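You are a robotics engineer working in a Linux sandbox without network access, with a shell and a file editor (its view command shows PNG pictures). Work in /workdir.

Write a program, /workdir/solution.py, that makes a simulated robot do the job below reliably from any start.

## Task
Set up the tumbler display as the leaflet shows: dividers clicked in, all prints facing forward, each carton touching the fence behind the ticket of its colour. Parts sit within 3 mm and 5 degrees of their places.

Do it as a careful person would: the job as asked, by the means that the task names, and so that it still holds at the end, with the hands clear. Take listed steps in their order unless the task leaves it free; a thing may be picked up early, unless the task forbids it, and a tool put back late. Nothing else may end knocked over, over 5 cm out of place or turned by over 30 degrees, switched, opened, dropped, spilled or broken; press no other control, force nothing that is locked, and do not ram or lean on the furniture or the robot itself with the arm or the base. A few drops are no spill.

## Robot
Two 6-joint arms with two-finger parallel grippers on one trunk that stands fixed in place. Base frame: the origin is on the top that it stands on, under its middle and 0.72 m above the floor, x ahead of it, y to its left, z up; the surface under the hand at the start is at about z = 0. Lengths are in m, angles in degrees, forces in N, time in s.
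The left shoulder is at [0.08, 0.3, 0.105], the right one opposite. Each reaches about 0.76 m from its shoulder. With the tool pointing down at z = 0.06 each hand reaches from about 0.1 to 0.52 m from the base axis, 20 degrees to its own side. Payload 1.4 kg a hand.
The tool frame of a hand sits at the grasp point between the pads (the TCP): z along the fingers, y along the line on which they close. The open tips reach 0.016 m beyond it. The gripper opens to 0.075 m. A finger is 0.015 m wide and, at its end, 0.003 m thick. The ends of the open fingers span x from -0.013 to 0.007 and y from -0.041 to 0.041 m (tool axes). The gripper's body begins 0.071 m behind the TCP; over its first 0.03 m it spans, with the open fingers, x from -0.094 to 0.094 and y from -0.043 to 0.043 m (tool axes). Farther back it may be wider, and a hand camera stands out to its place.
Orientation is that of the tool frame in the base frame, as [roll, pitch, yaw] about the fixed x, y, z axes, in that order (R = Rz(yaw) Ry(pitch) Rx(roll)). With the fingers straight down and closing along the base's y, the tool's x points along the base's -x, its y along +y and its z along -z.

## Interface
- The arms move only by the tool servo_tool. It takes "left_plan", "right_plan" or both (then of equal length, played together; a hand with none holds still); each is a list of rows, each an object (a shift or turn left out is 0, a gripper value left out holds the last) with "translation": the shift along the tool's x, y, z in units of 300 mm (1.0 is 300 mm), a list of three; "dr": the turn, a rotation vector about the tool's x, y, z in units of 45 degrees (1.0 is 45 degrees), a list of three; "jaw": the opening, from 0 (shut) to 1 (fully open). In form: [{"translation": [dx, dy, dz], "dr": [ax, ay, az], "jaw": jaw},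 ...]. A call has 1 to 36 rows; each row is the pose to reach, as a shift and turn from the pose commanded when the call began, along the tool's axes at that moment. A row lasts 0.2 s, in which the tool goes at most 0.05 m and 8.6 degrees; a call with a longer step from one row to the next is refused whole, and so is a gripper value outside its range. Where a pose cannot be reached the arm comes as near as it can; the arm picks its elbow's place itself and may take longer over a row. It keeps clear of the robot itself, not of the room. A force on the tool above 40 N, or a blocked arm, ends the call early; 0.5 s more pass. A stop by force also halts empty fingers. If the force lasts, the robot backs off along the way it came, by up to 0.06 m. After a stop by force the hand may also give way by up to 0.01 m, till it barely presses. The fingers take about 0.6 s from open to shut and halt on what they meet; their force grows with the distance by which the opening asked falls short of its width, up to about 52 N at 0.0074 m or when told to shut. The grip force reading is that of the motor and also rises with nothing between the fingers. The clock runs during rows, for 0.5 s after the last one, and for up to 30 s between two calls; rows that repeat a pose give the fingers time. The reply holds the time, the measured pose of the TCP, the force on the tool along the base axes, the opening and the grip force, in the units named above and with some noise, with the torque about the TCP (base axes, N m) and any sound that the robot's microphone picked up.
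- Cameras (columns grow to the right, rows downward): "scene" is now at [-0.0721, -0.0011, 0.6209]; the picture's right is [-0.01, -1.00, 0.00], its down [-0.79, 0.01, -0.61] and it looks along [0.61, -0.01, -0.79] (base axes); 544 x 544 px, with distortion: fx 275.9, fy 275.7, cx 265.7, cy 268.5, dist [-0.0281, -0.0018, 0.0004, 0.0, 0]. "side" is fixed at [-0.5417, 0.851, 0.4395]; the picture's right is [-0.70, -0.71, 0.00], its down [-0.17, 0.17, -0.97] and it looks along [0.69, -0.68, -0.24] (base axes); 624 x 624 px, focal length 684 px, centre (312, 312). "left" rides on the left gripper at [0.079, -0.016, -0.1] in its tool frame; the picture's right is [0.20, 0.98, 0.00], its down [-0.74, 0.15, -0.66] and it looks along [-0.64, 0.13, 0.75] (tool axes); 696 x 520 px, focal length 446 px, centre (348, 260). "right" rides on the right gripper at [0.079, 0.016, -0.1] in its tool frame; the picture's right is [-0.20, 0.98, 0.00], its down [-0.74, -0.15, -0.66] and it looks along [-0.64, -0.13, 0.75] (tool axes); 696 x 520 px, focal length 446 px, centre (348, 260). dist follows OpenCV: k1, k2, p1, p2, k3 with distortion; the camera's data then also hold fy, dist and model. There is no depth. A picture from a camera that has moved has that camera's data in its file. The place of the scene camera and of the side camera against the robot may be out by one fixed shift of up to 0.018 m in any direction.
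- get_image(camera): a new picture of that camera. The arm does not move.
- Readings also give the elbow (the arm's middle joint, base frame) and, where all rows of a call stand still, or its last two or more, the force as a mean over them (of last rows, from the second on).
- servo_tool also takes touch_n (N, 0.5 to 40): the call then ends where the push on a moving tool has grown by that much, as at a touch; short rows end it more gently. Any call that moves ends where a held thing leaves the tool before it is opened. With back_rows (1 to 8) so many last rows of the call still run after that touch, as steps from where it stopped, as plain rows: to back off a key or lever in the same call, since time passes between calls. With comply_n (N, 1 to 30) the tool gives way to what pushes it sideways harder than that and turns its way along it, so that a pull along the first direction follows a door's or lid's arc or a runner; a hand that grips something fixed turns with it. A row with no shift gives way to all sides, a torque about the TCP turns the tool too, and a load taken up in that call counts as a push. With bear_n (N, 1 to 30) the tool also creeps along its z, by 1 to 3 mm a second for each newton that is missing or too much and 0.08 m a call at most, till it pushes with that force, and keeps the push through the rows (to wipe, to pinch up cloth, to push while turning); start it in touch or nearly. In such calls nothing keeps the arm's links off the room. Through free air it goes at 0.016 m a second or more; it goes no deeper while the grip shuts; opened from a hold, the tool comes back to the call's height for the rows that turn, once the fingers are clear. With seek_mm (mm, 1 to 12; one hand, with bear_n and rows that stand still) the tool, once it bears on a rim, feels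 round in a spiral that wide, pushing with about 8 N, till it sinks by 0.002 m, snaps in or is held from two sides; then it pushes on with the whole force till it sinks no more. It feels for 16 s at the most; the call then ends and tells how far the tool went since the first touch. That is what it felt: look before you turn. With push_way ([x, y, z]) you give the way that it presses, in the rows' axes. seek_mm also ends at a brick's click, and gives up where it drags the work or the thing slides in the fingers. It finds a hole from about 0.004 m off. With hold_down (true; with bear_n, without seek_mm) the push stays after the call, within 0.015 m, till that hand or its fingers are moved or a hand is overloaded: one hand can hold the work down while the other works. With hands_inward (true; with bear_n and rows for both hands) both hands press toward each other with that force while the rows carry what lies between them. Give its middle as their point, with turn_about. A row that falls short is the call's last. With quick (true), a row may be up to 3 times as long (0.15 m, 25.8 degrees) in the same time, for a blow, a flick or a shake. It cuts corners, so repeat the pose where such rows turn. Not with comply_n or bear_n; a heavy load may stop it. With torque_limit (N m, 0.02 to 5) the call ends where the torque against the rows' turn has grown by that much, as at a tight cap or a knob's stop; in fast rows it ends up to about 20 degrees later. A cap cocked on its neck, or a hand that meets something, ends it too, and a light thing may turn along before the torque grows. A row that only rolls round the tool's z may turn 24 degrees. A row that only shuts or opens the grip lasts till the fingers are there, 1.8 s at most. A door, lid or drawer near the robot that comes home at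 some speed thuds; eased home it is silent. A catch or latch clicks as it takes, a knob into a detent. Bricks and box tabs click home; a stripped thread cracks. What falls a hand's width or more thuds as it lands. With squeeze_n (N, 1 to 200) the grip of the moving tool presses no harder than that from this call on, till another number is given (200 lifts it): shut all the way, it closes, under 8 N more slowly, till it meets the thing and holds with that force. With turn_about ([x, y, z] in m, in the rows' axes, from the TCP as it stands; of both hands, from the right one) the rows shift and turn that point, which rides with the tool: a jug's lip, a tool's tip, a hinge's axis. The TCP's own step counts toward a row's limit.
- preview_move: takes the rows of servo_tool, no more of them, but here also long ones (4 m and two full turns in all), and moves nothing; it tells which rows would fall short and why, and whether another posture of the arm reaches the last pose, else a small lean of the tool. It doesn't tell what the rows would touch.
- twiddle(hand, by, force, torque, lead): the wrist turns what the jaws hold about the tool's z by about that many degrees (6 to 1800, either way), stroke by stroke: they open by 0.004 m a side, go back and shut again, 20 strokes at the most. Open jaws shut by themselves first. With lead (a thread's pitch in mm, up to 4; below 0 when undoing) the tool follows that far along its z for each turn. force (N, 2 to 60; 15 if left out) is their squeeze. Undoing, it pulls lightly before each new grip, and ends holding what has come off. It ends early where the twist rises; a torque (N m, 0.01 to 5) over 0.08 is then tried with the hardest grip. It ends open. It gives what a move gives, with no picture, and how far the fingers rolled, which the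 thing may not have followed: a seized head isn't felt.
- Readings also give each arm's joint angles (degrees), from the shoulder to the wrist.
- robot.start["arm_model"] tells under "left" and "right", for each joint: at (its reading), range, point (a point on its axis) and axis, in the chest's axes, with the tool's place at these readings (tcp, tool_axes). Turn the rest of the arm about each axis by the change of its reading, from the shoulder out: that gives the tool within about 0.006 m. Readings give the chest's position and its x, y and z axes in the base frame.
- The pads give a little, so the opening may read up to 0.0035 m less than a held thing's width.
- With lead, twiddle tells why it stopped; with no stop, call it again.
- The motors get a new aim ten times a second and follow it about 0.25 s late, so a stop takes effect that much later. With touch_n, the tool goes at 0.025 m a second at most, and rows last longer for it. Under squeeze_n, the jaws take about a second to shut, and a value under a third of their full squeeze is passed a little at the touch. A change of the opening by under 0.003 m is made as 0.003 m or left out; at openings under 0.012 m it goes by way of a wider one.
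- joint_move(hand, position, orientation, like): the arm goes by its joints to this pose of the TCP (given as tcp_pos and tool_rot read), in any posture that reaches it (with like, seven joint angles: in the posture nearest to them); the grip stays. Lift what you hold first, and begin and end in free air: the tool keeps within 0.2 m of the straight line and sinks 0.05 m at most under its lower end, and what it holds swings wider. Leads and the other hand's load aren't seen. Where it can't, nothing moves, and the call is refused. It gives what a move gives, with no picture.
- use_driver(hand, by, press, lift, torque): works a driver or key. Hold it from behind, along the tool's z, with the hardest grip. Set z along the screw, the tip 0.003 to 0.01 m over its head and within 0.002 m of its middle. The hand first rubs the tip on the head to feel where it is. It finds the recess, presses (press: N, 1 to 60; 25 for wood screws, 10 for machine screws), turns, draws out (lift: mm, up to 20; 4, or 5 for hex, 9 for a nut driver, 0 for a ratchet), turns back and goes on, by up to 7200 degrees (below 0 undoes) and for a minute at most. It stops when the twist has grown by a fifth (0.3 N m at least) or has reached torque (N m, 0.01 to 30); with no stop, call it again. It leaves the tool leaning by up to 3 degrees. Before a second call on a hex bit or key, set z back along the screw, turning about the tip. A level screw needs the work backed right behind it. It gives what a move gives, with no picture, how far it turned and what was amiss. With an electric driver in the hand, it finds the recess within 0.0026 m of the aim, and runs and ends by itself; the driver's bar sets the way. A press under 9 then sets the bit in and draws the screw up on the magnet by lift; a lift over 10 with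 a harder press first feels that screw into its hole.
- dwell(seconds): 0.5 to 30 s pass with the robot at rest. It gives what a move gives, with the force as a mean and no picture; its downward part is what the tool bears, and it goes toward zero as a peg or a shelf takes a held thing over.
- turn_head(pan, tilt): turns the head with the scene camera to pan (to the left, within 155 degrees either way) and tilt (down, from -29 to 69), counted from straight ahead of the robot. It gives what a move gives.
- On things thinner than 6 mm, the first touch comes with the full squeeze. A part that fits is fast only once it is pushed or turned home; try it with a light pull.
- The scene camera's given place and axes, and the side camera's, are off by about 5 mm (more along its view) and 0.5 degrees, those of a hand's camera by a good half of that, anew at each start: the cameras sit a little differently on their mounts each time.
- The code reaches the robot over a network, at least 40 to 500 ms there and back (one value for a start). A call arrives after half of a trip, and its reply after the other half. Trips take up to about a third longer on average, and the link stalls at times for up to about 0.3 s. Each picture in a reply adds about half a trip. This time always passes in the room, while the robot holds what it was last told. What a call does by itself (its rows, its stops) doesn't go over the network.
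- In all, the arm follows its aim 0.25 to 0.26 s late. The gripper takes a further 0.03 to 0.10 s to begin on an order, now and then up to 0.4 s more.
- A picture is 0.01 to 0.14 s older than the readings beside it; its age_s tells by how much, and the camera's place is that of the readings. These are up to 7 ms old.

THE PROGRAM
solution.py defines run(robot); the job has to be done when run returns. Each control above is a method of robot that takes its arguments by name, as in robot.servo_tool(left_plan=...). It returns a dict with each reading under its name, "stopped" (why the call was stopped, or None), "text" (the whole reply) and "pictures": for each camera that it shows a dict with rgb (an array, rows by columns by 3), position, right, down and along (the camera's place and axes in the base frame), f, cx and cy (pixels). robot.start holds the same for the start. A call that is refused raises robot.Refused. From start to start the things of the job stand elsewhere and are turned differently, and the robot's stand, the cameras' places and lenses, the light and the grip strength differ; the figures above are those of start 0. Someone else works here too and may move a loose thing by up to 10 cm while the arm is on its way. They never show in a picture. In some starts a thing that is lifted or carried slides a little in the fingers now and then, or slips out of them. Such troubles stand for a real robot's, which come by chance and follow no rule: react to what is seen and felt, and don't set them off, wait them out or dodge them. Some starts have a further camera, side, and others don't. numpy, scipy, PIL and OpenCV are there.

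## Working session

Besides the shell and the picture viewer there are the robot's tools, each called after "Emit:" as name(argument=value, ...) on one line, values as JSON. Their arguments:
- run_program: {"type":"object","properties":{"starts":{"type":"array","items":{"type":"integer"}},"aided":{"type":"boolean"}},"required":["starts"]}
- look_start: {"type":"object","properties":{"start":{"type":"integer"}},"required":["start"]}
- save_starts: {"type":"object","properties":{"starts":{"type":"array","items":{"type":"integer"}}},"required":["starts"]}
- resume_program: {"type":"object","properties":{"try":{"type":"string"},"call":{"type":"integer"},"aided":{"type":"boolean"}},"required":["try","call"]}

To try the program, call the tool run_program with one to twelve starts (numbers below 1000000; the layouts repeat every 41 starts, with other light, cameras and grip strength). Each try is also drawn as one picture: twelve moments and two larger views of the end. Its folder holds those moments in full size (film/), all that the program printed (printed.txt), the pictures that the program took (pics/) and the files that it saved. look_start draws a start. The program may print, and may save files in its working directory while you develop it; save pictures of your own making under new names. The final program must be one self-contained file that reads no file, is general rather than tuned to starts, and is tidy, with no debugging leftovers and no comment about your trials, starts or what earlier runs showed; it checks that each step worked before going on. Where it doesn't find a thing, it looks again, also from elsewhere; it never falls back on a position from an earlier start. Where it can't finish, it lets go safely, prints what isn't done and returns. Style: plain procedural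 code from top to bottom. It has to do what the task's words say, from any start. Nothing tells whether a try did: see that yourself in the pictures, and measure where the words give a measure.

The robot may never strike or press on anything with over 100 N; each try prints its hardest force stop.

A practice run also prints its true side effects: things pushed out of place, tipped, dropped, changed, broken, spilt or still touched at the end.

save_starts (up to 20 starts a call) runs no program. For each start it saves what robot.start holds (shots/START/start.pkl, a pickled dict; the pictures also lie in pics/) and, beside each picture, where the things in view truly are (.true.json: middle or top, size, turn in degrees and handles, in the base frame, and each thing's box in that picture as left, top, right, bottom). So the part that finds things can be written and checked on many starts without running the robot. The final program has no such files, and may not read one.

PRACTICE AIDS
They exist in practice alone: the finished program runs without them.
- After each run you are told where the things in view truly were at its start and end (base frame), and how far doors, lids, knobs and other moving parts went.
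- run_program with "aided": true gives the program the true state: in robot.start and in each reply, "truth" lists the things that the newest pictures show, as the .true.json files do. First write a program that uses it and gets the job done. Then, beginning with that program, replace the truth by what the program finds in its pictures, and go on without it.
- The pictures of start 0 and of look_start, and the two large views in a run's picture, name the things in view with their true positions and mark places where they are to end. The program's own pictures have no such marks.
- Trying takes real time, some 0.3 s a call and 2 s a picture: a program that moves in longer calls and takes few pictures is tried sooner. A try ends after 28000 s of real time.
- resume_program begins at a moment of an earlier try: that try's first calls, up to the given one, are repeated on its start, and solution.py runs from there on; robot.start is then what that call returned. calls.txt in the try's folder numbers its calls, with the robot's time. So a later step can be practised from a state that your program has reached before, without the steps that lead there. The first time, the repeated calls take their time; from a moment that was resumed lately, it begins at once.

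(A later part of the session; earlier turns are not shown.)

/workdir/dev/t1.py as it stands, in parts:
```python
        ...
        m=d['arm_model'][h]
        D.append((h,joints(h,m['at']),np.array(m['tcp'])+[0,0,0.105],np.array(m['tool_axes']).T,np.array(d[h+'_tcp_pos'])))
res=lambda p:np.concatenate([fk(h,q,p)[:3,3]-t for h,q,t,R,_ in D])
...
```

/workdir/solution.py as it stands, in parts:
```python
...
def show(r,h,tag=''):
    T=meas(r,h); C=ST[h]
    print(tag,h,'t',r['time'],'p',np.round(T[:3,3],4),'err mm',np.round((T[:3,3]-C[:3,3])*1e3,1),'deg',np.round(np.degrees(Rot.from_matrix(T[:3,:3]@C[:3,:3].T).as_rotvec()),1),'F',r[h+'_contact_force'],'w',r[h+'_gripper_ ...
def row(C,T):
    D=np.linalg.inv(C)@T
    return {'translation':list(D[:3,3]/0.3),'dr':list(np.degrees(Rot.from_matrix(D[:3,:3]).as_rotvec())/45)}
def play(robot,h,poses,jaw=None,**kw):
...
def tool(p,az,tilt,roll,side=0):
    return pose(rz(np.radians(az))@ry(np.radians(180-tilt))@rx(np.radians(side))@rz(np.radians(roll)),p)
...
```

View /workdir/start0/pics/000_scene.png

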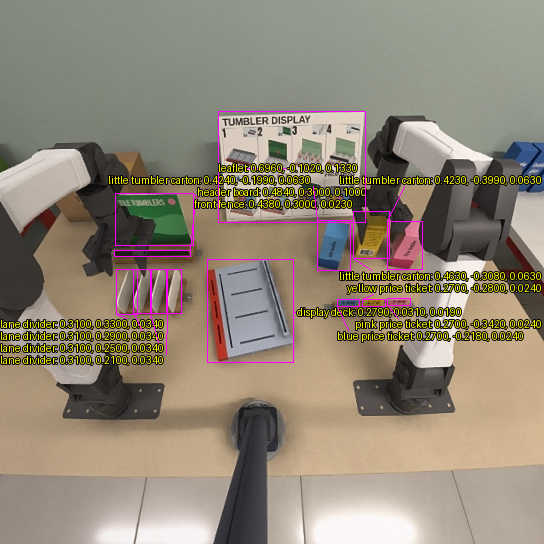

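```bash
cd /workdir; cat dev/study.py; cat dev/f2.py; ls runs/005_start0 pics; cat dev/mont.py; cat shots/0/pics/000_scene.true.json | head -c 2500
```

```text
from kin import *
import json,glob,sys
def truth(s):
    T={}
    for k in (s,s+41):
      for f in glob.glob(f'../shots/{k}/pics/*.true.json'):
        for x in json.load(open(f))['things']: T.setdefault((x['name'],tuple(x['centre'])),x)
    P=lambda x:place(*x['centre'][:2],np.radians(x['yaw']),x['centre'][2])
    o={}
    for x in T.values(): o.setdefault(x['name'],[]).append(P(x))
    return o
SIZE=dict(header=(.21,.004,.19),divider=(.108,.004,.056),fence=(.21,.003,.036),ticket=(.048,.003,.038),carton=(.056,.056,.125))
def grasps(kind):
    L,t,H=SIZE[kind]; G=[]
    for flip in ((0,np.pi/2,np.pi,-np.pi/2) if kind=='carton' else (0,np.pi)):
        for a in np.radians(np.arange(-90,91,10)):
            if kind=='header': pts=[(x,H/2-.012) for x in (-.09,-.045,0,.045,.09)]+[(np.sign(-a)*(L/2-.012),z) for z in (0.04,0,-0.03)]
            elif kind=='divider': pts=[(x,H/2-.006) for x in (-.015,0,.015)]
            elif kind=='fence': pts=[(x,H/2+.002) for x in (-.066,0,.066)]
            elif kind=='ticket': pts=[(0,H/2+.002)]
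            else: pts=[(0,H/2-.012)]
            for x,z in pts:
                if kind=='header' and z>.05 and abs(a)>1.1 and x*a>-0.05: continue
                if kind=='header' and z<.05 and abs(a)<.6: continue
                G.append(turn(2,flip)@shift(x,0,z)@turn(1,np.pi-a))
    return np.array(G)
GR={k:grasps(k) for k in SIZE}
def ok(h,T,kind,obs,up):
    G=T@GR[kind]
    S=np.stack([G,shift(z=up)@G,G@shift(z=-.035)]); q=ik(h,S); m=slack(q).min(0)
    i=np.where(m>0)[0]
    if len(i):
        P,r=balls(h,q[:,i],0.07 if kind=='carton' else 0.02); g=gap(P,r,obs).min(0); m[i]=np.where(g>0.003,m[i],-1)
    return m
FIX=[box(shift(0,0,-.5),(4,4,1)),box(shift(-.03,0,.3),(.14,.07,.6))]
def picks(o):
    Hd=o['header board'][0];Fe=o['front fence'][0];Dv=[d@turn(2,np.pi/2) for d in o['lane divider']];Ca=o['little tumbler carton'];Tk=[o[c+' price ticket'][0] for c in ('yellow','pink','blue')]
    far=[]
    if 'leaflet' in o: far.append(box(o['leaflet'][0]@turn(0,-.35),(.42,.01,.28),(0,-0.04,0)))
    far+=[box(Hd,(.24,.18,.135),(-.21,.216,-.033))]
    B=dict(h=[box(Hd,SIZE['header'])],d=[box(d,SIZE['divider']) for d in Dv],f=[box(Fe,SIZE['fence'])],c=[box(c,SIZE['carton']) for c in Ca],t=[box(c,SIZE['ticket']) for c in Tk])
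    racks=[box(Hd,(.24,.075,.018),(0,-.023,-.091)),box(Dv[0],(.095,.15,.018),(0,0.06*np.sign((inv(Dv[0])@Dv[1])[1,3]),-.025)),box(Tk[0],(.2,.02,.018),(0,0,-.015))]
    base=FIX+far+racks; R={}
    for h in HANDS:
        R[h,'header',0]=ok(h,Hd,'header',base+B['d']+B['f']+B['c'],.05)
        for i in range(4): R[h,'divider',i]=ok(h,Dv[i],'divider',base+B['d'][:i]+B['d'][i+1:]+B['f']+B['c'],.03)
        R[h,'fence',0]=ok(h,Fe,'fence',base+B['c'],.03)
        for i in range(3):
            R[h,'carton',i]=ok(h,Ca[i],'carton',base+B['t'],.03)
            R[h,'ticket',i]=ok(h,Tk[i],'ticket',base,.03)
    return R,base,B
def puts(D,R,base,B):
    dk=[box(D,(.25,.172,.018),(0,0,.009)),box(D,(.224,.012,.038),(0,.072,.019))]
    Hd=D@shift(0,.072,.101);Dv=[D@place(x,.008,np.pi/2,.034) for x in (-.099,-.033,.033,.099)];Fe=D@shift(0,-.052,.024)
    Ca=[D@shift(x,-.0225,.0805) for x in (-.066,0,.066)];Tk=[D@shift(x,-.075,.025) for x in (-.066,0,.066)]
    hb=[box(Hd,SIZE['header'])];db=[box(d,SIZE['divider']) for d in Dv];cb=[box(c,SIZE['carton']) for c in Ca];fb=[box(Fe,SIZE['fence'])]
    out={}
    out['h']=[max(np.minimum(R[h,'header',0],ok(h,Hd,'header',base+dk+B['c'],.045)).max() for h in HANDS)]
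    out['d']=[max(np.minimum(np.min([R[h,'divider',i] for i in (1,2)],0),ok(h,Dv[j]@turn(2,f),'divider',base+dk+hb+B['c']+db[:j]+db[j+1:],.025)).max() for h in HANDS for f in (0,np.pi)) for j in range(4)]
    out['f']=[max(np.minimum(R[h,'fence',0],ok(h,Fe@turn(2,f),'fence',base+dk+hb+db+B['c'],.025)).max() for h in HANDS for f in (0,np.pi))]
    pc={(h,j):ok(h,Ca[j],'carton',base+dk+hb+db+fb+cb[:j]+cb[j+1:],.035) for h in HANDS for j in range(3)}
    out['c']=[max(np.minimum(R[h,'carton',j],pc[h,j]).max() for h in HANDS) for j in range(3)]
    out['C']=[max(pc[h,j].max() for h in HANDS) for j in range(3)]
    out['t']=[max(np.minimum(R[h,'ticket',j],ok(h,Tk[j],'ticket',base+dk+hb+db+fb+cb,.025)).max() for h in HANDS) for j in range(3)]
    return out
if __name__=='__main__':
  for s in range(41):
    o=truth(s);R,base,B=picks(o)
    D=o['display deck'][0]@shift(z=-.019)
    out=puts(D,R,base,B)
    print(s,np.round(D[:2,3],2),round(np.degrees(np.arctan2(D[1,0],D[0,0]))),'pick',' '.join(k[0]+':%d/%d'%tuple(min(R[h,k,i].max() for i in range(n)) for h in HANDS) for k,n in (('header',1),('divider',4),('fence',1),('carton',3),('ticket',3))),'|',' '.join(k+':'+','.join('%d'%x for x in v) for k,v in out.items()))
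from kin import *
import pickle,cv2,glob
from scipy.optimize import least_squares
from scipy.ndimage import map_coordinates
from scipy.sparse import lil_matrix
L={t:(p,r) for t,c,p,r in pickle.load(open('../runs/006_start0/log.pkl','rb'))}
def mount(h):
    s=-1 if h=='left' else 1
    M=np.eye(4); M[:3,:3]=Rotation.from_matrix([[-0.2029*s,-0.7386,-0.6429],[0.9792,-0.153*s,-0.1332*s],[0,-0.6565,0.7543]]).as_matrix(); M[:3,3]=(0.0787,0.01625*s,-0.1); return M
V=[]
starts=sorted(int(f.split('/')[2]) for f in glob.glob('../shots/*/start.pkl'))
cams=[]
for s in starts:
    d=pickle.load(open(f'../shots/{s}/start.pkl','rb'))
    for h in HANDS:
        cams.append((s,h)); V.append((len(cams)-1,h,0.075,d['pictures'][h]['rgb']))
        if s==0: V+=[(len(cams)-1,h,0.075*j,L[f'jaw_{h}_{j}'][0]['rgb']) for j in (1,.75,.4,.2)]
def back(h,uv,axis,val):
    M=mount(h); d=M[:3,:3]@[(uv[0]-348)/446.1,(uv[1]-260)/446.1,1]; return M[:3,3]+d*(val-M[axis,3])/d[axis]
print([np.round(back('left',u,1,.0375)*1e3,1) for u in [(471,229),(458,256),(452,309),(442,470),(560,442)]])
print([np.round(back('left',u,0,.007)*1e3,1) for u in [(478,229),(519,295),(639,435),(216,185),(173,238),(0,370)]])
# vertices: tip inner front, tip outer, knee, shoulder, tip inner back, back up
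G0=np.array([(5,0,14),(6.3,3,14),(6.3,7.8,-12),(6.5,22.5,-48),(-3,0,14),(-42,0,-35)])/1e3
E=[(1,2),(2,3),(0,4),(4,5)]
tt={0:np.linspace(.15,.85,8),1:np.linspace(.1,.8,14),2:np.linspace(.25,.75,4),3:np.linspace(.08,.8,14)}
ei=np.concatenate([[k]*len(t) for k,t in tt.items()]*2); t=np.concatenate(list(tt.values())*2); sg=np.repeat([-1,1],len(ei)//2)
a=np.array(E)[ei,0];b=np.array(E)[ei,1]
def pts(G,w,t=t):
    P=G[a]+(G[b]-G[a])*t[:,None]; P[:,1]=sg*(P[:,1]+w/2); return P
def proj(h,x,P):
    M=mount(h); Q=Rotation.from_rotvec(x[3:]).inv().apply((P-M[:3,3])@M[:3,:3]-x[:3]); return Q[:,:2]/Q[:,2:]*446.1+[348,260]
X=np.zeros((len(cams),6)); G=G0.copy()
IM=[cv2.GaussianBlur(v[3].astype('f4').mean(2),(0,0),.8) for v in V]
for R in (22,14,8,8,4,2.5,2.5):
    obs=[]
    for (c,h,w,_),im in zip(V,IM):
        P=pts(G,w); uv=proj(h,X[c],P); d=proj(h,X[c],pts(G,w,t+.01))-uv; n=np.c_[d[:,1],-d[:,0]]; n/=np.linalg.norm(n,axis=1)[:,None]
        C=np.c_[np.full(len(P),0.0),sg*(w/2+.002),P[:,2]-.003]; n*=np.sign(((proj(h,X[c],C)-uv)*n).sum(1))[:,None]
        s=np.arange(-R-1,R+1.01,.5); U=uv[:,None]+s[None,:,None]*n[:,None]; I=map_coordinates(im,[U[...,1],U[...,0]],order=1,mode='nearest')
        r=(I[:,:-4]-I[:,4:]); s=s[2:-2]; rr=r*(np.minimum(I[:,4:],np.roll(I,-3,1)[:,4:])<110); j=rr.argmax(1); m=rr.max(1); ww=np.clip(r-.5*m[:,None],0,None)*(np.abs(s-s[j][:,None])<2); off=(ww*s).sum(1)/(ww.sum(1)+1e-9)
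        ok=(m>22)&(uv>5).all(1)&(uv<[690,470]).all(1)&((ei<2)|(sg*mount(h)[1,3]<w/2-.004))
        obs.append((ok,uv+off[:,None]*n,n))
    def res(x):
        G=x[:18].reshape(6,3); X=x[18:].reshape(-1,6)
        return np.concatenate([(((proj(h,X[c],pts(G,w))-u)*n).sum(1))[ok] for (c,h,w,_),(ok,u,n) in zip(V,obs)]+[(X/[.003,.003,.003,.004,.004,.004]).ravel()*.4,((G-G0)/.02).ravel(),G[[0,4,5],1]*1e5,(G-G0)[[1,3,5,0],[2,2,2,0]]*1e5])
    x0=np.r_[G.ravel(),X.ravel()]; m=len(res(x0)); S=lil_matrix((m,len(x0))); S[:,:18]=1; k=0
    for (c,*_),(ok,*_) in zip(V,obs): S[k:k+ok.sum(),18+6*c:24+6*c]=1; k+=ok.sum()
    for i in range(X.size): S[k+i,18+i]=1
    r=least_squares(res,x0,jac_sparsity=S,loss='soft_l1',f_scale=R/8,x_scale=1e-3,max_nfev=25); G=r.x[:18].reshape(6,3); X=r.x[18:].reshape(-1,6)
    print(R,k,np.median(np.abs(r.fun[:k])),np.round(G*1e3,1).tolist())

out=[]
for k in (0,5,6,10,13,16):
    c,h,w,im=V[k]; im=cv2.resize((255*(im[...,::-1]/255.)**.5).astype('u1'),None,fx=3,fy=3,interpolation=cv2.INTER_CUBIC); uv=proj(h,X[c],pts(G,w))
    for u in uv: cv2.circle(im,tuple(((u*3+1)*16).astype(int)),20,(0,0,255),-1,cv2.LINE_AA,4)
    out.append(im[450:950,480:1620])
cv2.imwrite('../pics/a.png',cv2.resize(np.vstack([np.hstack(out[i:i+2]) for i in (0,2,4)]),None,fx=.7,fy=.7,interpolation=cv2.INTER_AREA))
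print('mean',np.round(X.mean(0)*1e3,2),'std',np.round(X.std(0)*1e3,2),'max',np.round(np.abs(X).max(0)*1e3,2)); print(np.round(X[:6]*1e3,1))
pics:
a.png
b.png
c.png
fit_deck0.png
fit_deck1.png
fit_deck2.png
fit_deck3.png
fit_deck4.png
leaf0.png
leaves.png
m0.png
m1.png

runs/005_start0:
calls.txt
film
film.png
log.pkl
my_deck0.png
my_deck1.png
my_deck2.png
my_deck3.png
my_deck4.png
my_rack0.png
my_rack1.png
my_rack2.png
my_rack3.png
my_right0.png
my_right1.png
my_right2.png
my_scene.png
pics
printed.txt
solution.py
import sys
from PIL import Image
out,cols,scale=sys.argv[1],int(sys.argv[2]),float(sys.argv[3]); fs=sys.argv[4:]
ims=[Image.open(f).convert('RGB') for f in fs]
w=int(max(i.width for i in ims)*scale);h=int(max(i.height for i in ims)*scale)
W=Image.new('RGB',(w*cols,h*((len(ims)+cols-1)//cols)))
for k,i in enumerate(ims): W.paste(i.resize((int(i.width*scale),int(i.height*scale)),Image.LANCZOS),((k%cols)*w,(k//cols)*h))
W.save('/workdir/pics/'+out+'.png')
{"time_s": 0.0, "things": [{"name": "display deck", "centre": [0.279, 0.031, 0.019], "size": [0.25, 0.172, 0.038], "yaw": -168.0, "tilt": 0, "foot_top_z": [0.0, 0.038], "box": [207, 259, 293, 362]}, {"name": "front fence", "centre": [0.438, 0.3, 0.023], "size": [0.21, 0.003, 0.036], "yaw": -90.0, "tilt": 0, "foot_top_z": [0.005, 0.041], "box": [114, 250, 190, 256]}, {"name": "header board", "centre": [0.484, 0.3, 0.1], "size": [0.21, 0.004, 0.19], "yaw": -90.0, "tilt": 1, "foot_top_z": [0.005, 0.195], "box": [115, 193, 193, 245]}, {"name": "little tumbler carton", "centre": [0.463, -0.308, 0.063], "size": [0.056, 0.056, 0.125], "yaw": 82.0, "tilt": 0, "foot_top_z": [0.0, 0.125], "box": [353, 211, 389, 258]}, {"name": "yellow price ticket", "centre": [0.27, -0.28, 0.024], "size": [0.048, 0.003, 0.038], "yaw": -90.0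, "tilt": 0, "foot_top_z": [0.005, 0.043], "box": [362, 299, 385, 306]}, {"name": "little tumbler carton", "centre": [0.423, -0.399, 0.063], "size": [0.056, 0.056, 0.125], "yaw": -14.0, "tilt": 0, "foot_top_z": [0.0, 0.125], "box": [387, 221, 422, 269]}, {"name": "pink price ticket", "centre": [0.27, -0.342, 0.024], "size": [0.048, 0.003, 0.038], "yaw": -90.0, "tilt": 0, "foot_top_z": [0.005, 0.043], "box": [387, 298, 410, 305]}, {"name": "little tumbler carton", "centre": [0.424, -0.199, 0.063], "size": [0.056, 0.056, 0.125], "yaw": -18.0, "tilt": 0, "foot_top_z": [0.0, 0.125], "box": [317, 220, 350, 270]}, {"name": "blue price ticket", "centre": [0.27, -0.218, 0.024], "size": [0.048, 0.003, 0.038], "yaw": -90.0, "tilt": 0, "foot_top_z": [0.005, 0.043], "box": [337, 299, 359, 306]}, {"name": "lane divider", "centre": [0.31, 0.33, 0.034], "size": [0.004, 0.108, 0.056], "yaw": -90.0, "tilt": 0, "foot_top_z": [0.006, 0.062], "box": [116, 269, 137, 314]}, {"name": "lane divider", "centre": [0.31, 0.29, 0.034], "size": [0.004, 0.108, 0.056], "yaw": -90.0, "tilt": 0, "foot_top_z": [0.006, 0.062], "box": [133, 269, 151, 313]}, {"name": "lane divider", "centre": [0.31, 0.25, 0.034], "size": [0.004, 0.108, 0.056], "yaw": -90.0, "tilt": 0, "foot_top_z": [0.006, 0.062], "box": [150, 269, 166, 313]}, {"name": "lane divider", "centre": [0.31, 0.21, 0.034], "size": [0.004, 0.108, 0.056], "yaw": -90.0, "tilt": 0, "foot_top_z": [0.006, 0.062], "box": [167, 269, 181, 313]}, {"name": "leaflet", "centre": [0.696, -0.102, 0.133], "size": [0.42, 0.193, 0.265], "yaw": -87.0, "tilt": 0, "foot_top_z": [0.0, 0.265], "box": [218, 111, 365, 222]}]}
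```

```bash
cd /workdir; python3 dev/mont.py m1 3 0.75 runs/005_start0/my_*.png; python3 dev/mont.py m2 4 0.7 shots/{1,2,3,4,5,6,7,8,9,12,16,19}/pics/000_scene.png
```

```text
(no output)
```

View /workdir/pics/m1.png

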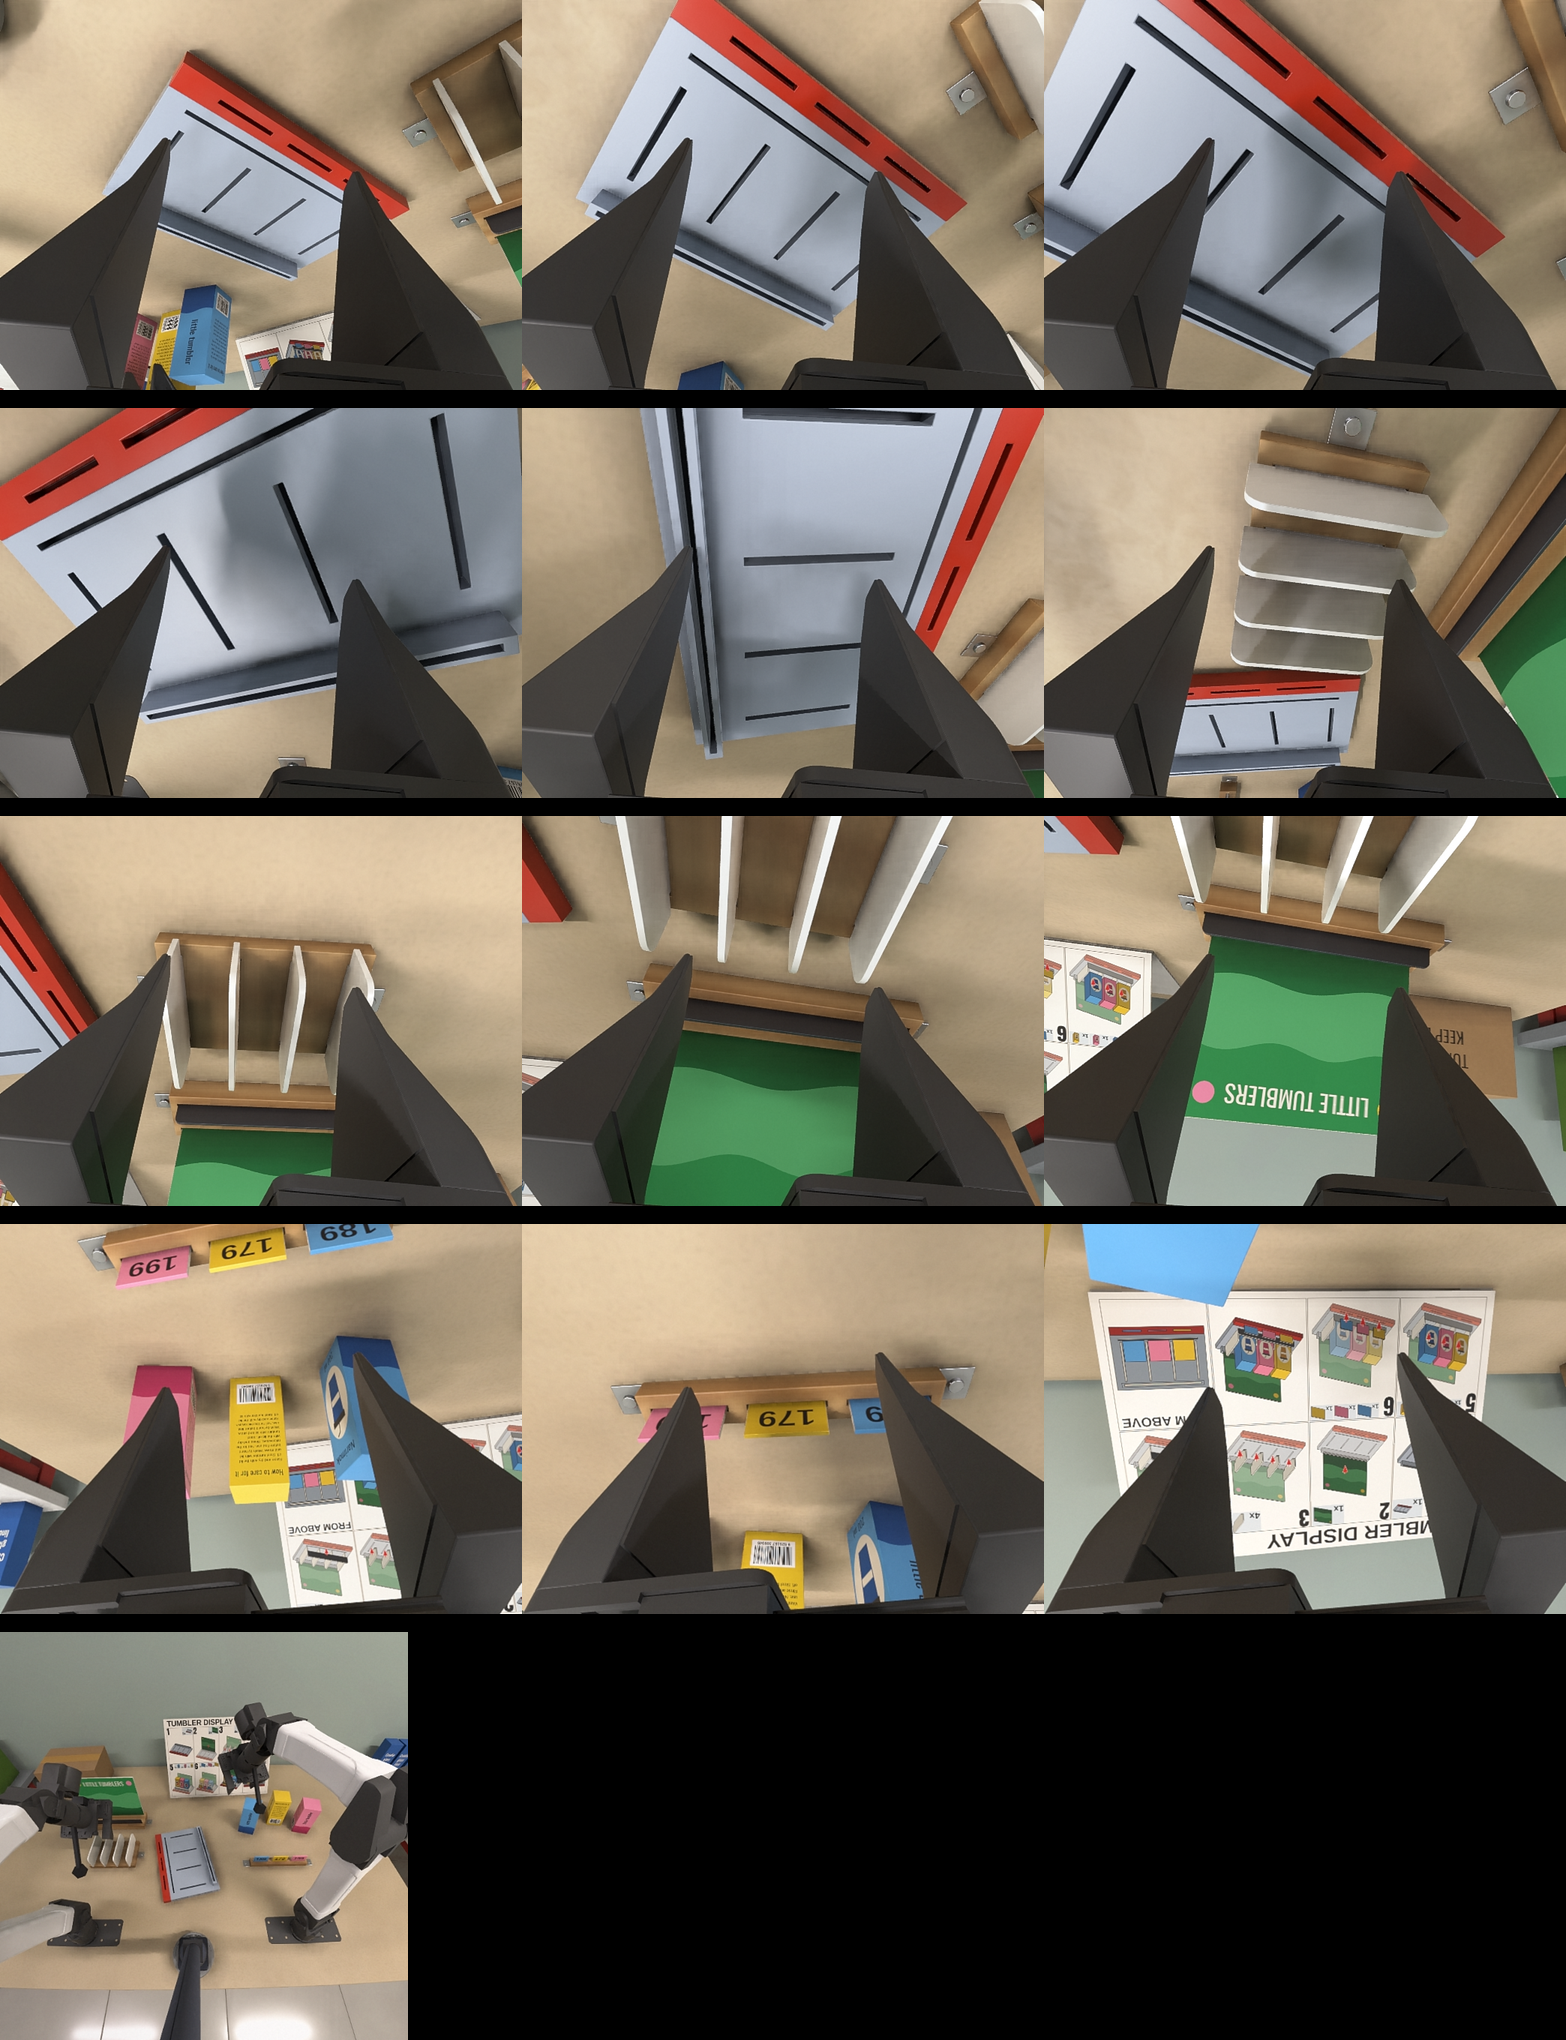

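View /workdir/pics/m2.png

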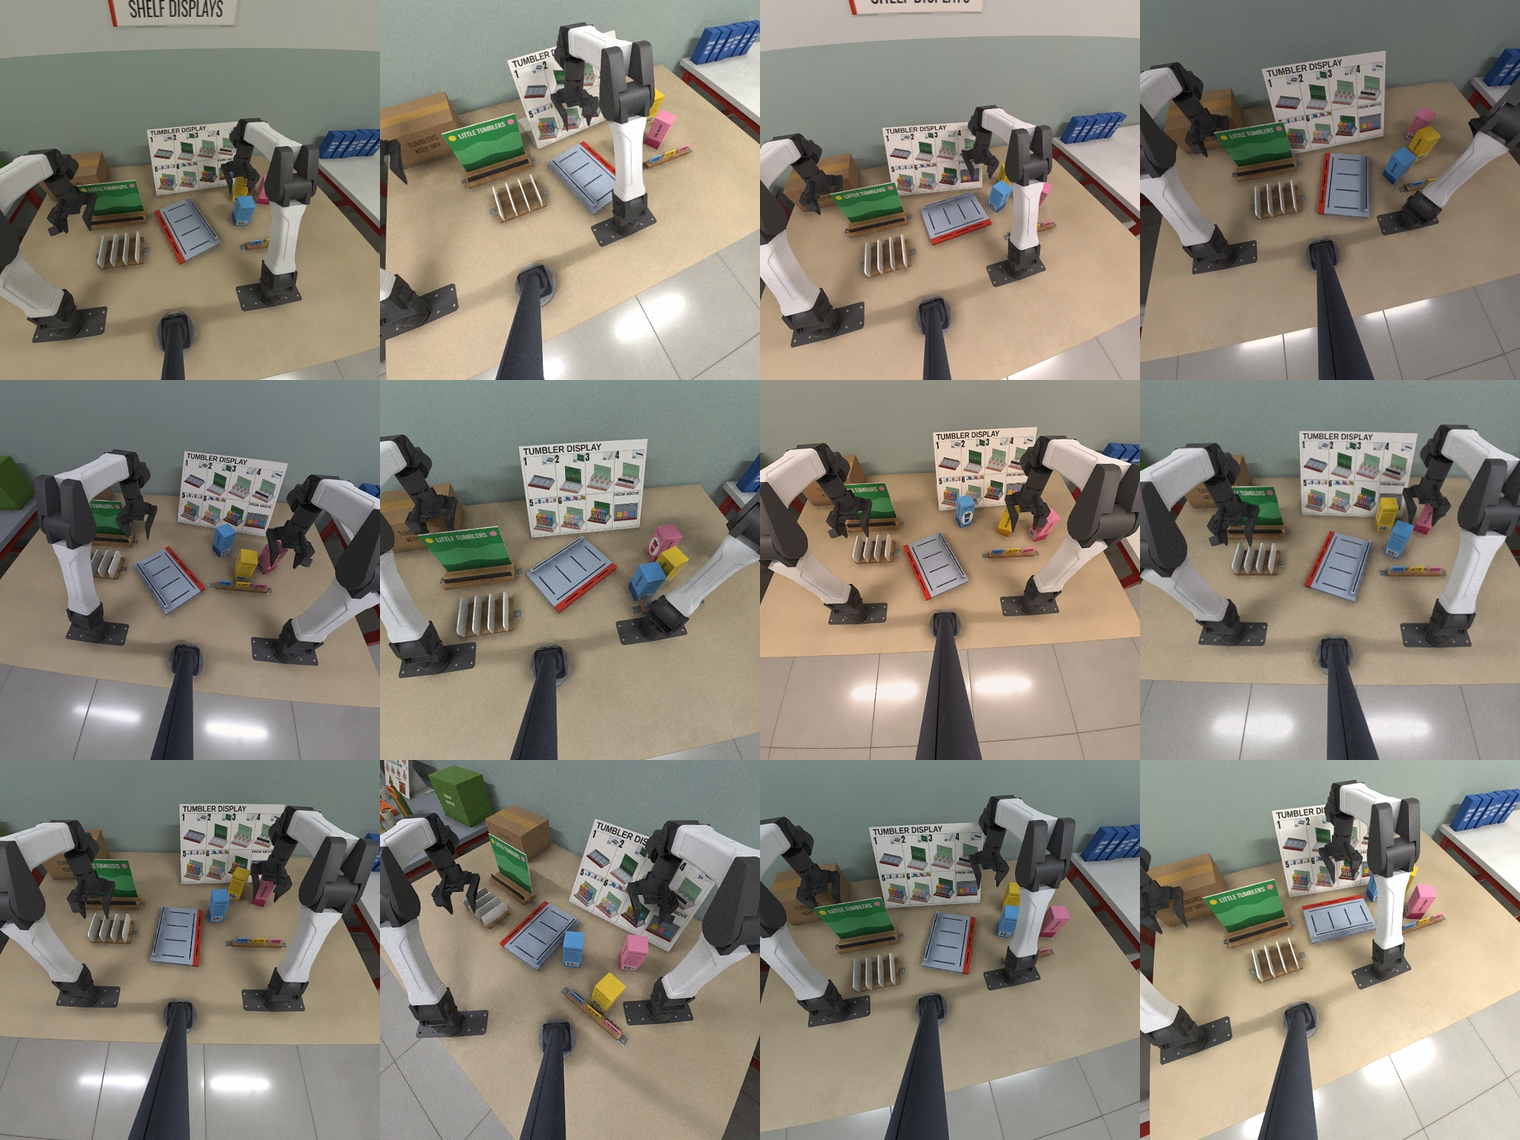

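```bash
mkdir -p /workdir/src; cd /workdir/src
cat > a_geometry.py <<'EOF'
import cv2
import numpy as np
from numpy.linalg import inv, norm
from scipy.ndimage import map_coordinates
from scipy.spatial.transform import Rotation

MM, DEG = 0.001, np.pi / 180
RANDOM = np.random.default_rng(1)

# ---------------------------------------------------------------- poses


def turn(axis, angle):
    """The pose (or poses) turned about the x, y or z axis."""
    angle = np.asarray(angle, float)
    T = np.zeros(angle.shape + (4, 4))
    i, j = (axis + 1) % 3, (axis + 2) % 3
    T[..., axis, axis] = T[..., 3, 3] = 1
    T[..., i, i] = T[..., j, j] = np.cos(angle)
    T[..., j, i] = np.sin(angle)
    T[..., i, j] = -np.sin(angle)
    return T


def shift(x=0.0, y=0.0, z=0.0):
    p = np.stack(np.broadcast_arrays(x, y, z), -1)
    T = np.zeros(p.shape[:-1] + (4, 4)) + np.eye(4)
    T[..., :3, 3] = p
    return T


def place(x, y, yaw, z=0.0):
    return shift(x, y, z) @ turn(2, yaw)


def pose(R, p):
    T = np.eye(4)
    T[:3, :3], T[:3, 3] = Rotation.from_matrix(R).as_matrix(), p
    return T


def nudge(v):
    """The pose for a shift v[:3] and a rotation vector v[3:]."""
    T = shift(*v[:3])
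    T[:3, :3] = Rotation.from_rotvec(v[3:]).as_matrix()
    return T


def twist(T):
    """The shift and the rotation vector of a pose."""
    return np.r_[T[:3, 3], Rotation.from_matrix(T[:3, :3]).as_rotvec()]


def carry(T, points):
    return points @ np.swapaxes(T[..., :3, :3], -1, -2) + T[..., None, :3, 3]


def yaw_of(T):
    return np.arctan2(T[..., 1, 0], T[..., 0, 0])


def wrap(angle):
    return (angle + np.pi) % (2 * np.pi) - np.pi


# ---------------------------------------------------------------- the arms

HANDS = ('left', 'right')
SIDE = {'left': -1, 'right': 1}
BASE = {'left': np.array([0.06, 0.3, 0.105]), 'right': np.array([0.06, -0.3, 0.105])}
SHOULDER, UPPER, FORE, WRIST, BEND = 0.02, 0.264, 0.25224, 0.0745, 0.24005
TOOL = np.array([0.044, 0.0, 0.1657])
LOW = np.array([-148, -88, 22, -88, -80, -118]) * DEG
HIGH = np.array([148, 118, 175, 88, 80, 118]) * DEG
OPENING = 0.075


def joint_frames(hand, q):
    """The frame after each of the six joints, and then the tool."""
    q = np.moveaxis(np.asarray(q, float), -1, 0)
    frames = [shift(*BASE[hand]) @ turn(2, q[0])]
    frames.append(frames[-1] @ shift(SHOULDER) @ turn(1, q[1]))
    frames.append(frames[-1] @ shift(z=UPPER) @ turn(1, q[2] - BEND))
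    frames.append(frames[-1] @ shift(z=FORE) @ turn(1, q[3] + BEND))
    frames.append(frames[-1] @ shift(z=WRIST) @ turn(0, q[4]))
    frames.append(frames[-1] @ turn(2, q[5]))
    return frames + [frames[-1] @ shift(*TOOL)]


def fk(hand, q):
    return joint_frames(hand, q)[6]


def ik(hand, T):
    """Joint angles for tool poses. A pose out of reach gives an elbow beyond its limit."""
    R = T[..., :3, :3]
    w = T[..., :3, 3] - R @ TOOL - BASE[hand]
    pan = np.arctan2(w[..., 1], w[..., 0])
    M = turn(2, -pan)[..., :3, :3] @ R
    pitch = np.arctan2(M[..., 0, 2], M[..., 2, 2]) % (2 * np.pi)
    r = np.hypot(w[..., 0], w[..., 1]) - SHOULDER - WRIST * np.sin(pitch)
    z = w[..., 2] - WRIST * np.cos(pitch)
    elbow = np.arccos(np.clip((r * r + z * z - UPPER ** 2 - FORE ** 2) / (2 * UPPER * FORE), -1, 1))
    lift = np.arctan2(r, z) - np.arctan2(FORE * np.sin(elbow), UPPER + FORE * np.cos(elbow))
    return np.stack([pan, lift, elbow + BEND, pitch - lift - elbow - BEND,
                     -np.arcsin(np.clip(M[..., 1, 2], -1, 1)), np.arctan2(M[..., 1, 0], M[..., 1, 1])], -1)


def jacobian(hand, q):
    """Shift and turn of the tool, along the base axes, for a turn of each joint."""
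    frames = joint_frames(hand, q)
    axes = np.stack([F[..., :3, k] for F, k in zip(frames, (2, 1, 1, 1, 0, 2))], -2)
    levers = frames[6][..., None, :3, 3] - np.stack([F[..., :3, 3] for F in frames[:6]], -2)
    return np.swapaxes(np.concatenate([np.cross(axes, levers), axes], -1), -1, -2)


def slack(q):
    """Degrees that are left to the nearest joint limit."""
    return np.minimum(q - LOW, HIGH - q).min(-1) / DEG


def camera_mount(hand):
    s = SIDE[hand]
    R = [[-0.2029 * s, -0.7386, -0.6429], [0.9792, -0.153 * s, -0.1332 * s], [0, -0.6565, 0.7543]]
    return pose(R, (0.0787, 0.01625 * s, -0.1))


# Balls (x, y, z, radius in mm) that cover the links, by the frame that they ride in.
LINK_BALLS = {1: [(0, 0, 70, 48), (0, 0, 130, 48), (0, 0, 190, 48), (0, 0, 264, 62)],
              2: [(-40, 0, 50, 50), (-32, 0, 105, 40), (-22, 0, 155, 40), (-11, 0, 205, 40), (0, 0, 252, 48)],
              3: [(-50, 0, 74, 38), (-72, 0, 74, 36), (-45, 0, 30, 30)]}
FINGER_BALLS = [(1, 0, 11, 5), (1, 1, 0, 6), (-8, 1, 0, 5), (0, 2, -15, 8), (-16, 2, -15, 8), (-3, 6, -32, 11),
                (-27, 6, -32, 11), (-6, 11, -52, 14), (-30, 11, -52, 14), (-48, 11, -55, 14)]


def hand_balls(hand, width):
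    s = SIDE[hand]
    balls = [(x, k * (y + width / 2 / MM), z, r) for x, y, z, r in FINGER_BALLS for k in (-1, 1)]
    balls += [(x, y, -81, 21) for x in (-11, -44, -77) for y in (-28, 0, 28)]
    balls += [(-44, 0, z, 32) for z in (-115, -145, -175, -195)]
    balls += [(88, 18 * s, -113, 21), (58, 14 * s, -117, 12), (34, 10 * s, -119, 12), (8, 6 * s, -120, 12)]
    return np.array(balls) * MM


def arm_balls(hand, q, at_tool):
    """Centres and radii of the balls of a whole arm, with the given ones at its tool."""
    frames = joint_frames(hand, q)
    parts = [(frames[k], np.array(b) * MM) for k, b in LINK_BALLS.items()] + [(frames[6], at_tool)]
    return np.concatenate([carry(T, b[:, :3]) for T, b in parts], -2), np.concatenate([b[:, 3] for _, b in parts])


def box(T, size, at=(0, 0, 0)):
    """A box of a size in mm that stands on the point `at` (mm) of the frame T."""
    half = np.array(size) * MM / 2
    return inv(T @ shift(*np.array(at) * MM) @ shift(z=half[2])), half


def gap(centres, radii, boxes):
    """The least distance between each set of balls and the boxes."""
    points = np.ascontiguousarray(centres.reshape(-1, 3).T, np.float32)
    least = np.ones(points.shape[1], np.float32)
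    for to_box, half in boxes:
        to_box = to_box.astype(np.float32)
        d = np.abs(to_box[:3, :3] @ points + to_box[:3, 3:]) - half[:, None].astype(np.float32)
        out = np.maximum(d, 0)
        least = np.minimum(least, np.sqrt((out * out).sum(0)) + np.minimum(d.max(0), 0))
    return (least.reshape(centres.shape[:-1]) - radii).min(-1)

EOF
cat > ../dev/ex5.py <<'EOF'
import pickle,time
from PIL import Image
S={}
LOG=[]
def read(r):
    for h in HANDS:
        if h+'_tcp_pos' in r:
            S['q',h]=ik(h,pose(Rotation.from_euler('xyz',r[h+'_tool_rot'],degrees=True).as_matrix(),r[h+'_tcp_pos']))
    S['r']=r
def play(h,qs,**kw):
    for i in range(0,len(qs),36):
        rows=[twist(inv(fk(h,S['c',h]))@T) for T in fk(h,qs[i:i+36])]
        t=time.time()
        r=S['robot'].servo_tool(**{h+'_plan':[{'translation':list(v[:3]/.3),'dr':list(v[3:]/DEG/45),**kw} for v in rows]})
        prev=S['c',h]; S['c',h]=qs[i:i+36][-1]; read(r)
        LOG.append(('move',h,np.vstack([prev,qs[i:i+36]]),S['q',h],{k:v for k,v in r.items() if k not in('truth','text')},time.time()-t))
        if r['stopped']: print('STOP',r['text'][:300])
def dense(h,way):
    out=[]
    for a,b in zip(way[:-1],way[1:]):
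        T=fk(h,np.linspace(a,b,11)); v=np.array([twist(inv(A)@B) for A,B in zip(T[:-1],T[1:])])
        n=int(np.ceil(10*max(norm(v[:,:3],axis=1).max()/.04,norm(v[:,3:],axis=1).max()/(7.5*DEG),1e-6)))
        out+=list(np.linspace(a,b,n+1)[1:])
    return np.array(out)
def route(h,a,b,obs):
    hb=hand_balls(h,.075); best=np.linspace(a,b,4)
    t=np.linspace(0,1,8)[1:,None]
    for it,sg in enumerate((0,30,30,20,12,8)):
        W=np.repeat(best[None],120 if sg else 1,0); n=RANDOM.normal(size=W[1:,1:3].shape)*.6+RANDOM.normal(size=W[1:,1:2].shape)*.8
        W[1:,1:3]=np.clip(W[1:,1:3]+n*sg*DEG*[.5,.8,.8,1,.6,.6],LOW+.1,HIGH-.1)
        Q=(W[:,:-1,None]*(1-t)+W[:,1:,None]*t).reshape(len(W),-1,6)
        g=gap(*arm_balls(h,Q,hb),obs); c=norm(np.diff(W,axis=1),axis=-1).sum(1)+(np.maximum(0,.045-g)**2).sum(1)*1500
        i=c.argmin(); best=W[i]
        if g[i].min()>.04: break
    return best,g[i].min()
def run(robot):
    S['robot']=robot; read(robot.start)
    for h in HANDS: S['c',h]=S['q',h]
    tr=robot.start['truth']
    obs=[box(shift(z=-1),(4000,4000,1000)),box(shift(-.03),(140,70,700))]
    for x in tr:
        T=place(*x['centre'][:2],x['yaw']*DEG); obs.append(box(T,(x['size'][0]/MM,x['size'][1]/MM,x['foot_top_z'][1]/MM)))
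        if x['name']=='display deck': D=T
        if x['name']=='header board': obs+=[box(T,(240,180,135),(-210,216,0)),box(T,(3000,10,2000),(0,340,0))]
    LOG.append(('truth',tr))
    def snap(c,tag):
        t=time.time(); r=robot.get_image(camera=c); LOG.append(('pic',c,tag,r['pictures'][c],S.get(('q',c)),S['r'][c+'_gripper_width'] if c in HANDS else 0,time.time()-t))
    park={h:np.array([-SIDE[h]*60,-35,115,45,0,0])*DEG for h in HANDS}
    for h in HANDS:
        w,g=route(h,S['c',h],park[h],obs); print('park',g); play(h,dense(h,w))
    snap('scene','scene')
    for h in HANDS:
        snap(h,'park')
        Q=RANDOM.uniform(LOW+.15,HIGH-.15,(400000,6)); Q[:,0]=SIDE[h]*RANDOM.uniform(-.3,1.6,len(Q))
        C=fk(h,Q)@camera_mount(h); p=carry(inv(C),D[None,:3,3])[:,0]; ok=(p[:,2]>.15)&(p[:,2]<.34)&(np.abs(p[:,0]/p[:,2])<.3)&(np.abs(p[:,1]/p[:,2]+.2)<.25)&(C[:,2,3]>.6*p[:,2])
        Q=Q[ok]; Q=Q[gap(*arm_balls(h,Q,hand_balls(h,.075)),obs)>.035]; print(h,len(Q))
        for k,q in enumerate(Q[:16]):
            w,g=route(h,S['c',h],q,obs)
            if g<.025: print('skip',g); continue
            play(h,dense(h,w)); snap(h,f'deck{k}')
            if k%5==1:
                d=RANDOM.choice([-1,1],6)*DEG
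                for s in list(np.arange(.25,1.6,.25))+list(np.arange(1.25,-1.6,-.25))+list(np.arange(-1.25,.1,.25)):
                    play(h,(q+d*s)[None])
                    if s in(1.5,-1.5): snap(h,f'step{k}_{s}')
                snap(h,f'back{k}')
        w,g=route(h,S['c',h],park[h],obs); play(h,dense(h,w))
    pickle.dump(LOG,open('log.pkl','wb'))
EOF
cat a_geometry.py ../dev/ex5.py > ../solution.py; cd ..; python3 -c "import solution"
```

```text
(no output)
```

Emit:
run_program(starts=[0,7,8], aided=true)

```text
start 0: the program ran to its end; ended at 278 s after 233 calls; force stops 0; side effects: none; picture: runs/009_start0/film.png
truly, at the start (base frame, m): display deck middle [0.279, 0.031, 0.019], turned -168.0 degrees; front fence middle [0.438, 0.3, 0.023], turned -90.0 degrees; header board middle [0.484, 0.3, 0.1], turned -90.0 degrees; little tumbler carton middle [0.463, -0.308, 0.063], turned 82.0 degrees; yellow price ticket middle [0.27, -0.28, 0.024], turned -90.0 degrees; little tumbler carton middle [0.423, -0.399, 0.063], turned -14.0 degrees; pink price ticket middle [0.27, -0.342, 0.024], turned -90.0 degrees; little tumbler carton middle [0.424, -0.199, 0.063], turned -18.0 degrees; blue price ticket middle [0.27, -0.218, 0.024], turned -90.0 degrees; lane divider middle [0.31, 0.33, 0.034], turned -90.0 degrees; lane divider middle [0.31, 0.29, 0.034], turned -90.0 degrees; lane divider middle [0.31, 0.25, 0.034], turned -90.0 degrees; lane divider middle [0.31, 0.21, 0.034], turned -90.0 degrees; leaflet middle [0.696, -0.102, 0.133], turned -87.0 degrees
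truly, at the end (base frame, m): display deck middle [0.279, 0.031, 0.019], turned -168.0 degrees; front fence middle [0.438, 0.3, 0.023], turned -90.0 degrees; header board middle [0.484, 0.3, 0.1], turned -90.0 degrees; little tumbler carton middle [0.463, -0.308, 0.063], turned 82.0 degrees; yellow price ticket middle [0.27, -0.28, 0.024], turned -90.0 degrees; little tumbler carton middle [0.423, -0.399, 0.063], turned -14.0 degrees; pink price ticket middle [0.27, -0.342, 0.024], turned -90.0 degrees; little tumbler carton middle [0.424, -0.199, 0.063], turned -18.0 degrees; blue price ticket middle [0.27, -0.218, 0.024], turned -90.0 degrees; lane divider middle [0.31, 0.33, 0.034], turned -90.0 degrees; lane divider middle [0.31, 0.29, 0.034], turned -90.0 degrees; lane divider middle [0.31, 0.25, 0.034], turned -90.0 degrees; lane divider middle [0.31, 0.21, 0.034], turned -90.0 degrees
park 0.05201378732919693
park 0.03126695275306702
left 390
right 312

start 7: the program ran to its end; ended at 324 s after 234 calls; force stops 0; side effects: none; picture: runs/009_start7/film.png
truly, at the start (base frame, m): display deck middle [0.242, 0.031, 0.019], turned -158.0 degrees; front fence middle [0.438, 0.3, 0.023], turned -90.0 degrees; header board middle [0.484, 0.3, 0.1], turned -90.0 degrees; little tumbler carton middle [0.397, -0.28, 0.063], turned 149.0 degrees; yellow price ticket middle [0.27, -0.28, 0.024], turned -90.0 degrees; little tumbler carton middle [0.362, -0.413, 0.063], turned 14.0 degrees; pink price ticket middle [0.27, -0.342, 0.024], turned -90.0 degrees; little tumbler carton middle [0.453, -0.105, 0.063], turned -73.0 degrees; blue price ticket middle [0.27, -0.218, 0.024], turned -90.0 degrees; lane divider middle [0.31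, 0.33, 0.034], turned -90.0 degrees; lane divider middle [0.31, 0.29, 0.034], turned -90.0 degrees; lane divider middle [0.31, 0.25, 0.034], turned -90.0 degrees; lane divider middle [0.31, 0.21, 0.034], turned -90.0 degrees; leaflet middle [0.638, -0.2, 0.133], turned -86.0 degrees
truly, at the end (base frame, m): display deck middle [0.242, 0.031, 0.019], turned -158.0 degrees; front fence middle [0.438, 0.3, 0.023], turned -90.0 degrees; header board middle [0.484, 0.3, 0.1], turned -90.0 degrees; little tumbler carton middle [0.397, -0.28, 0.063], turned 149.0 degrees; yellow price ticket middle [0.27, -0.28, 0.024], turned -90.0 degrees; little tumbler carton middle [0.362, -0.413, 0.063], turned 14.0 degrees; pink price ticket middle [0.27, -0.342, 0.024], turned -90.0 degrees; little tumbler carton middle [0.453, -0.105, 0.063], turned -73.0 degrees; blue price ticket middle [0.27, -0.218, 0.024], turned -90.0 degrees; lane divider middle [0.31, 0.33, 0.034], turned -90.0 degrees; lane divider middle [0.31, 0.29, 0.034], turned -90.0 degrees; lane divider middle [0.31, 0.25, 0.034], turned -90.0 degrees; lane divider middle [0.31, 0.21, 0.034], turned -90.0 degrees
park 0.057673896551132205
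park 0.047168101072311404
left 442
right 301

start 8: the program ran to its end; ended at 263 s after 233 calls; force stops 0; side effects: none; picture: runs/009_start8/film.png
truly, at the start (base frame, m): display deck middle [0.305, -0.028, 0.019], turned 160.0 degrees; front fence middle [0.438, 0.3, 0.023], turned -90.0 degrees; header board middle [0.484, 0.3, 0.1], turned -90.0 degrees; little tumbler carton middle [0.488, -0.201, 0.063], turned 90.0 degrees; yellow price ticket middle [0.27, -0.28, 0.024], turned -90.0 degrees; little tumbler carton middle [0.484, -0.361, 0.063], turned -28.0 degrees; pink price ticket middle [0.27, -0.342, 0.024], turned -90.0 degrees; little tumbler carton middle [0.366, -0.226, 0.063], turned 62.0 degrees; blue price ticket middle [0.27, -0.218, 0.024], turned -90.0 degrees; lane divider middle [0.31, 0.33, 0.034], turned -90.0 degrees; lane divider middle [0.31, 0.29, 0.034], turned -90.0 degrees; lane divider middle [0.31, 0.25, 0.034], turned -90.0 degrees; lane divider middle [0.31, 0.21, 0.034], turned -90.0 degrees; leaflet middle [0.643, -0.085, 0.133], turned -93.0 degrees
truly, at the end (base frame, m): display deck middle [0.305, -0.028, 0.019], turned 160.0 degrees; front fence middle [0.438, 0.3, 0.023], turned -90.0 degrees; header board middle [0.484, 0.3, 0.1], turned -90.0 degrees; little tumbler carton middle [0.488, -0.201, 0.063], turned 90.0 degrees; yellow price ticket middle [0.27, -0.28, 0.024], turned -90.0 degrees; little tumbler carton middle [0.484, -0.361, 0.063], turned -28.0 degrees; pink price ticket middle [0.27, -0.342, 0.024], turned -90.0 degrees; little tumbler carton middle [0.366, -0.226, 0.063], turned 62.0 degrees; blue price ticket middle [0.27, -0.218, 0.024], turned -90.0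 degrees; lane divider middle [0.31, 0.33, 0.034], turned -90.0 degrees; lane divider middle [0.31, 0.29, 0.034], turned -90.0 degrees; lane divider middle [0.31, 0.25, 0.034], turned -90.0 degrees; lane divider middle [0.31, 0.214, 0.034], turned -90.0 degrees
park 0.05540095165371895
park 0.044467640161514284
left 289
right 360
```

```bash
ls /workdir/runs
```

```text
003_start12
005_start0
006_start0
007_start0
008_start0
009_start0
009_start7
009_start8
```

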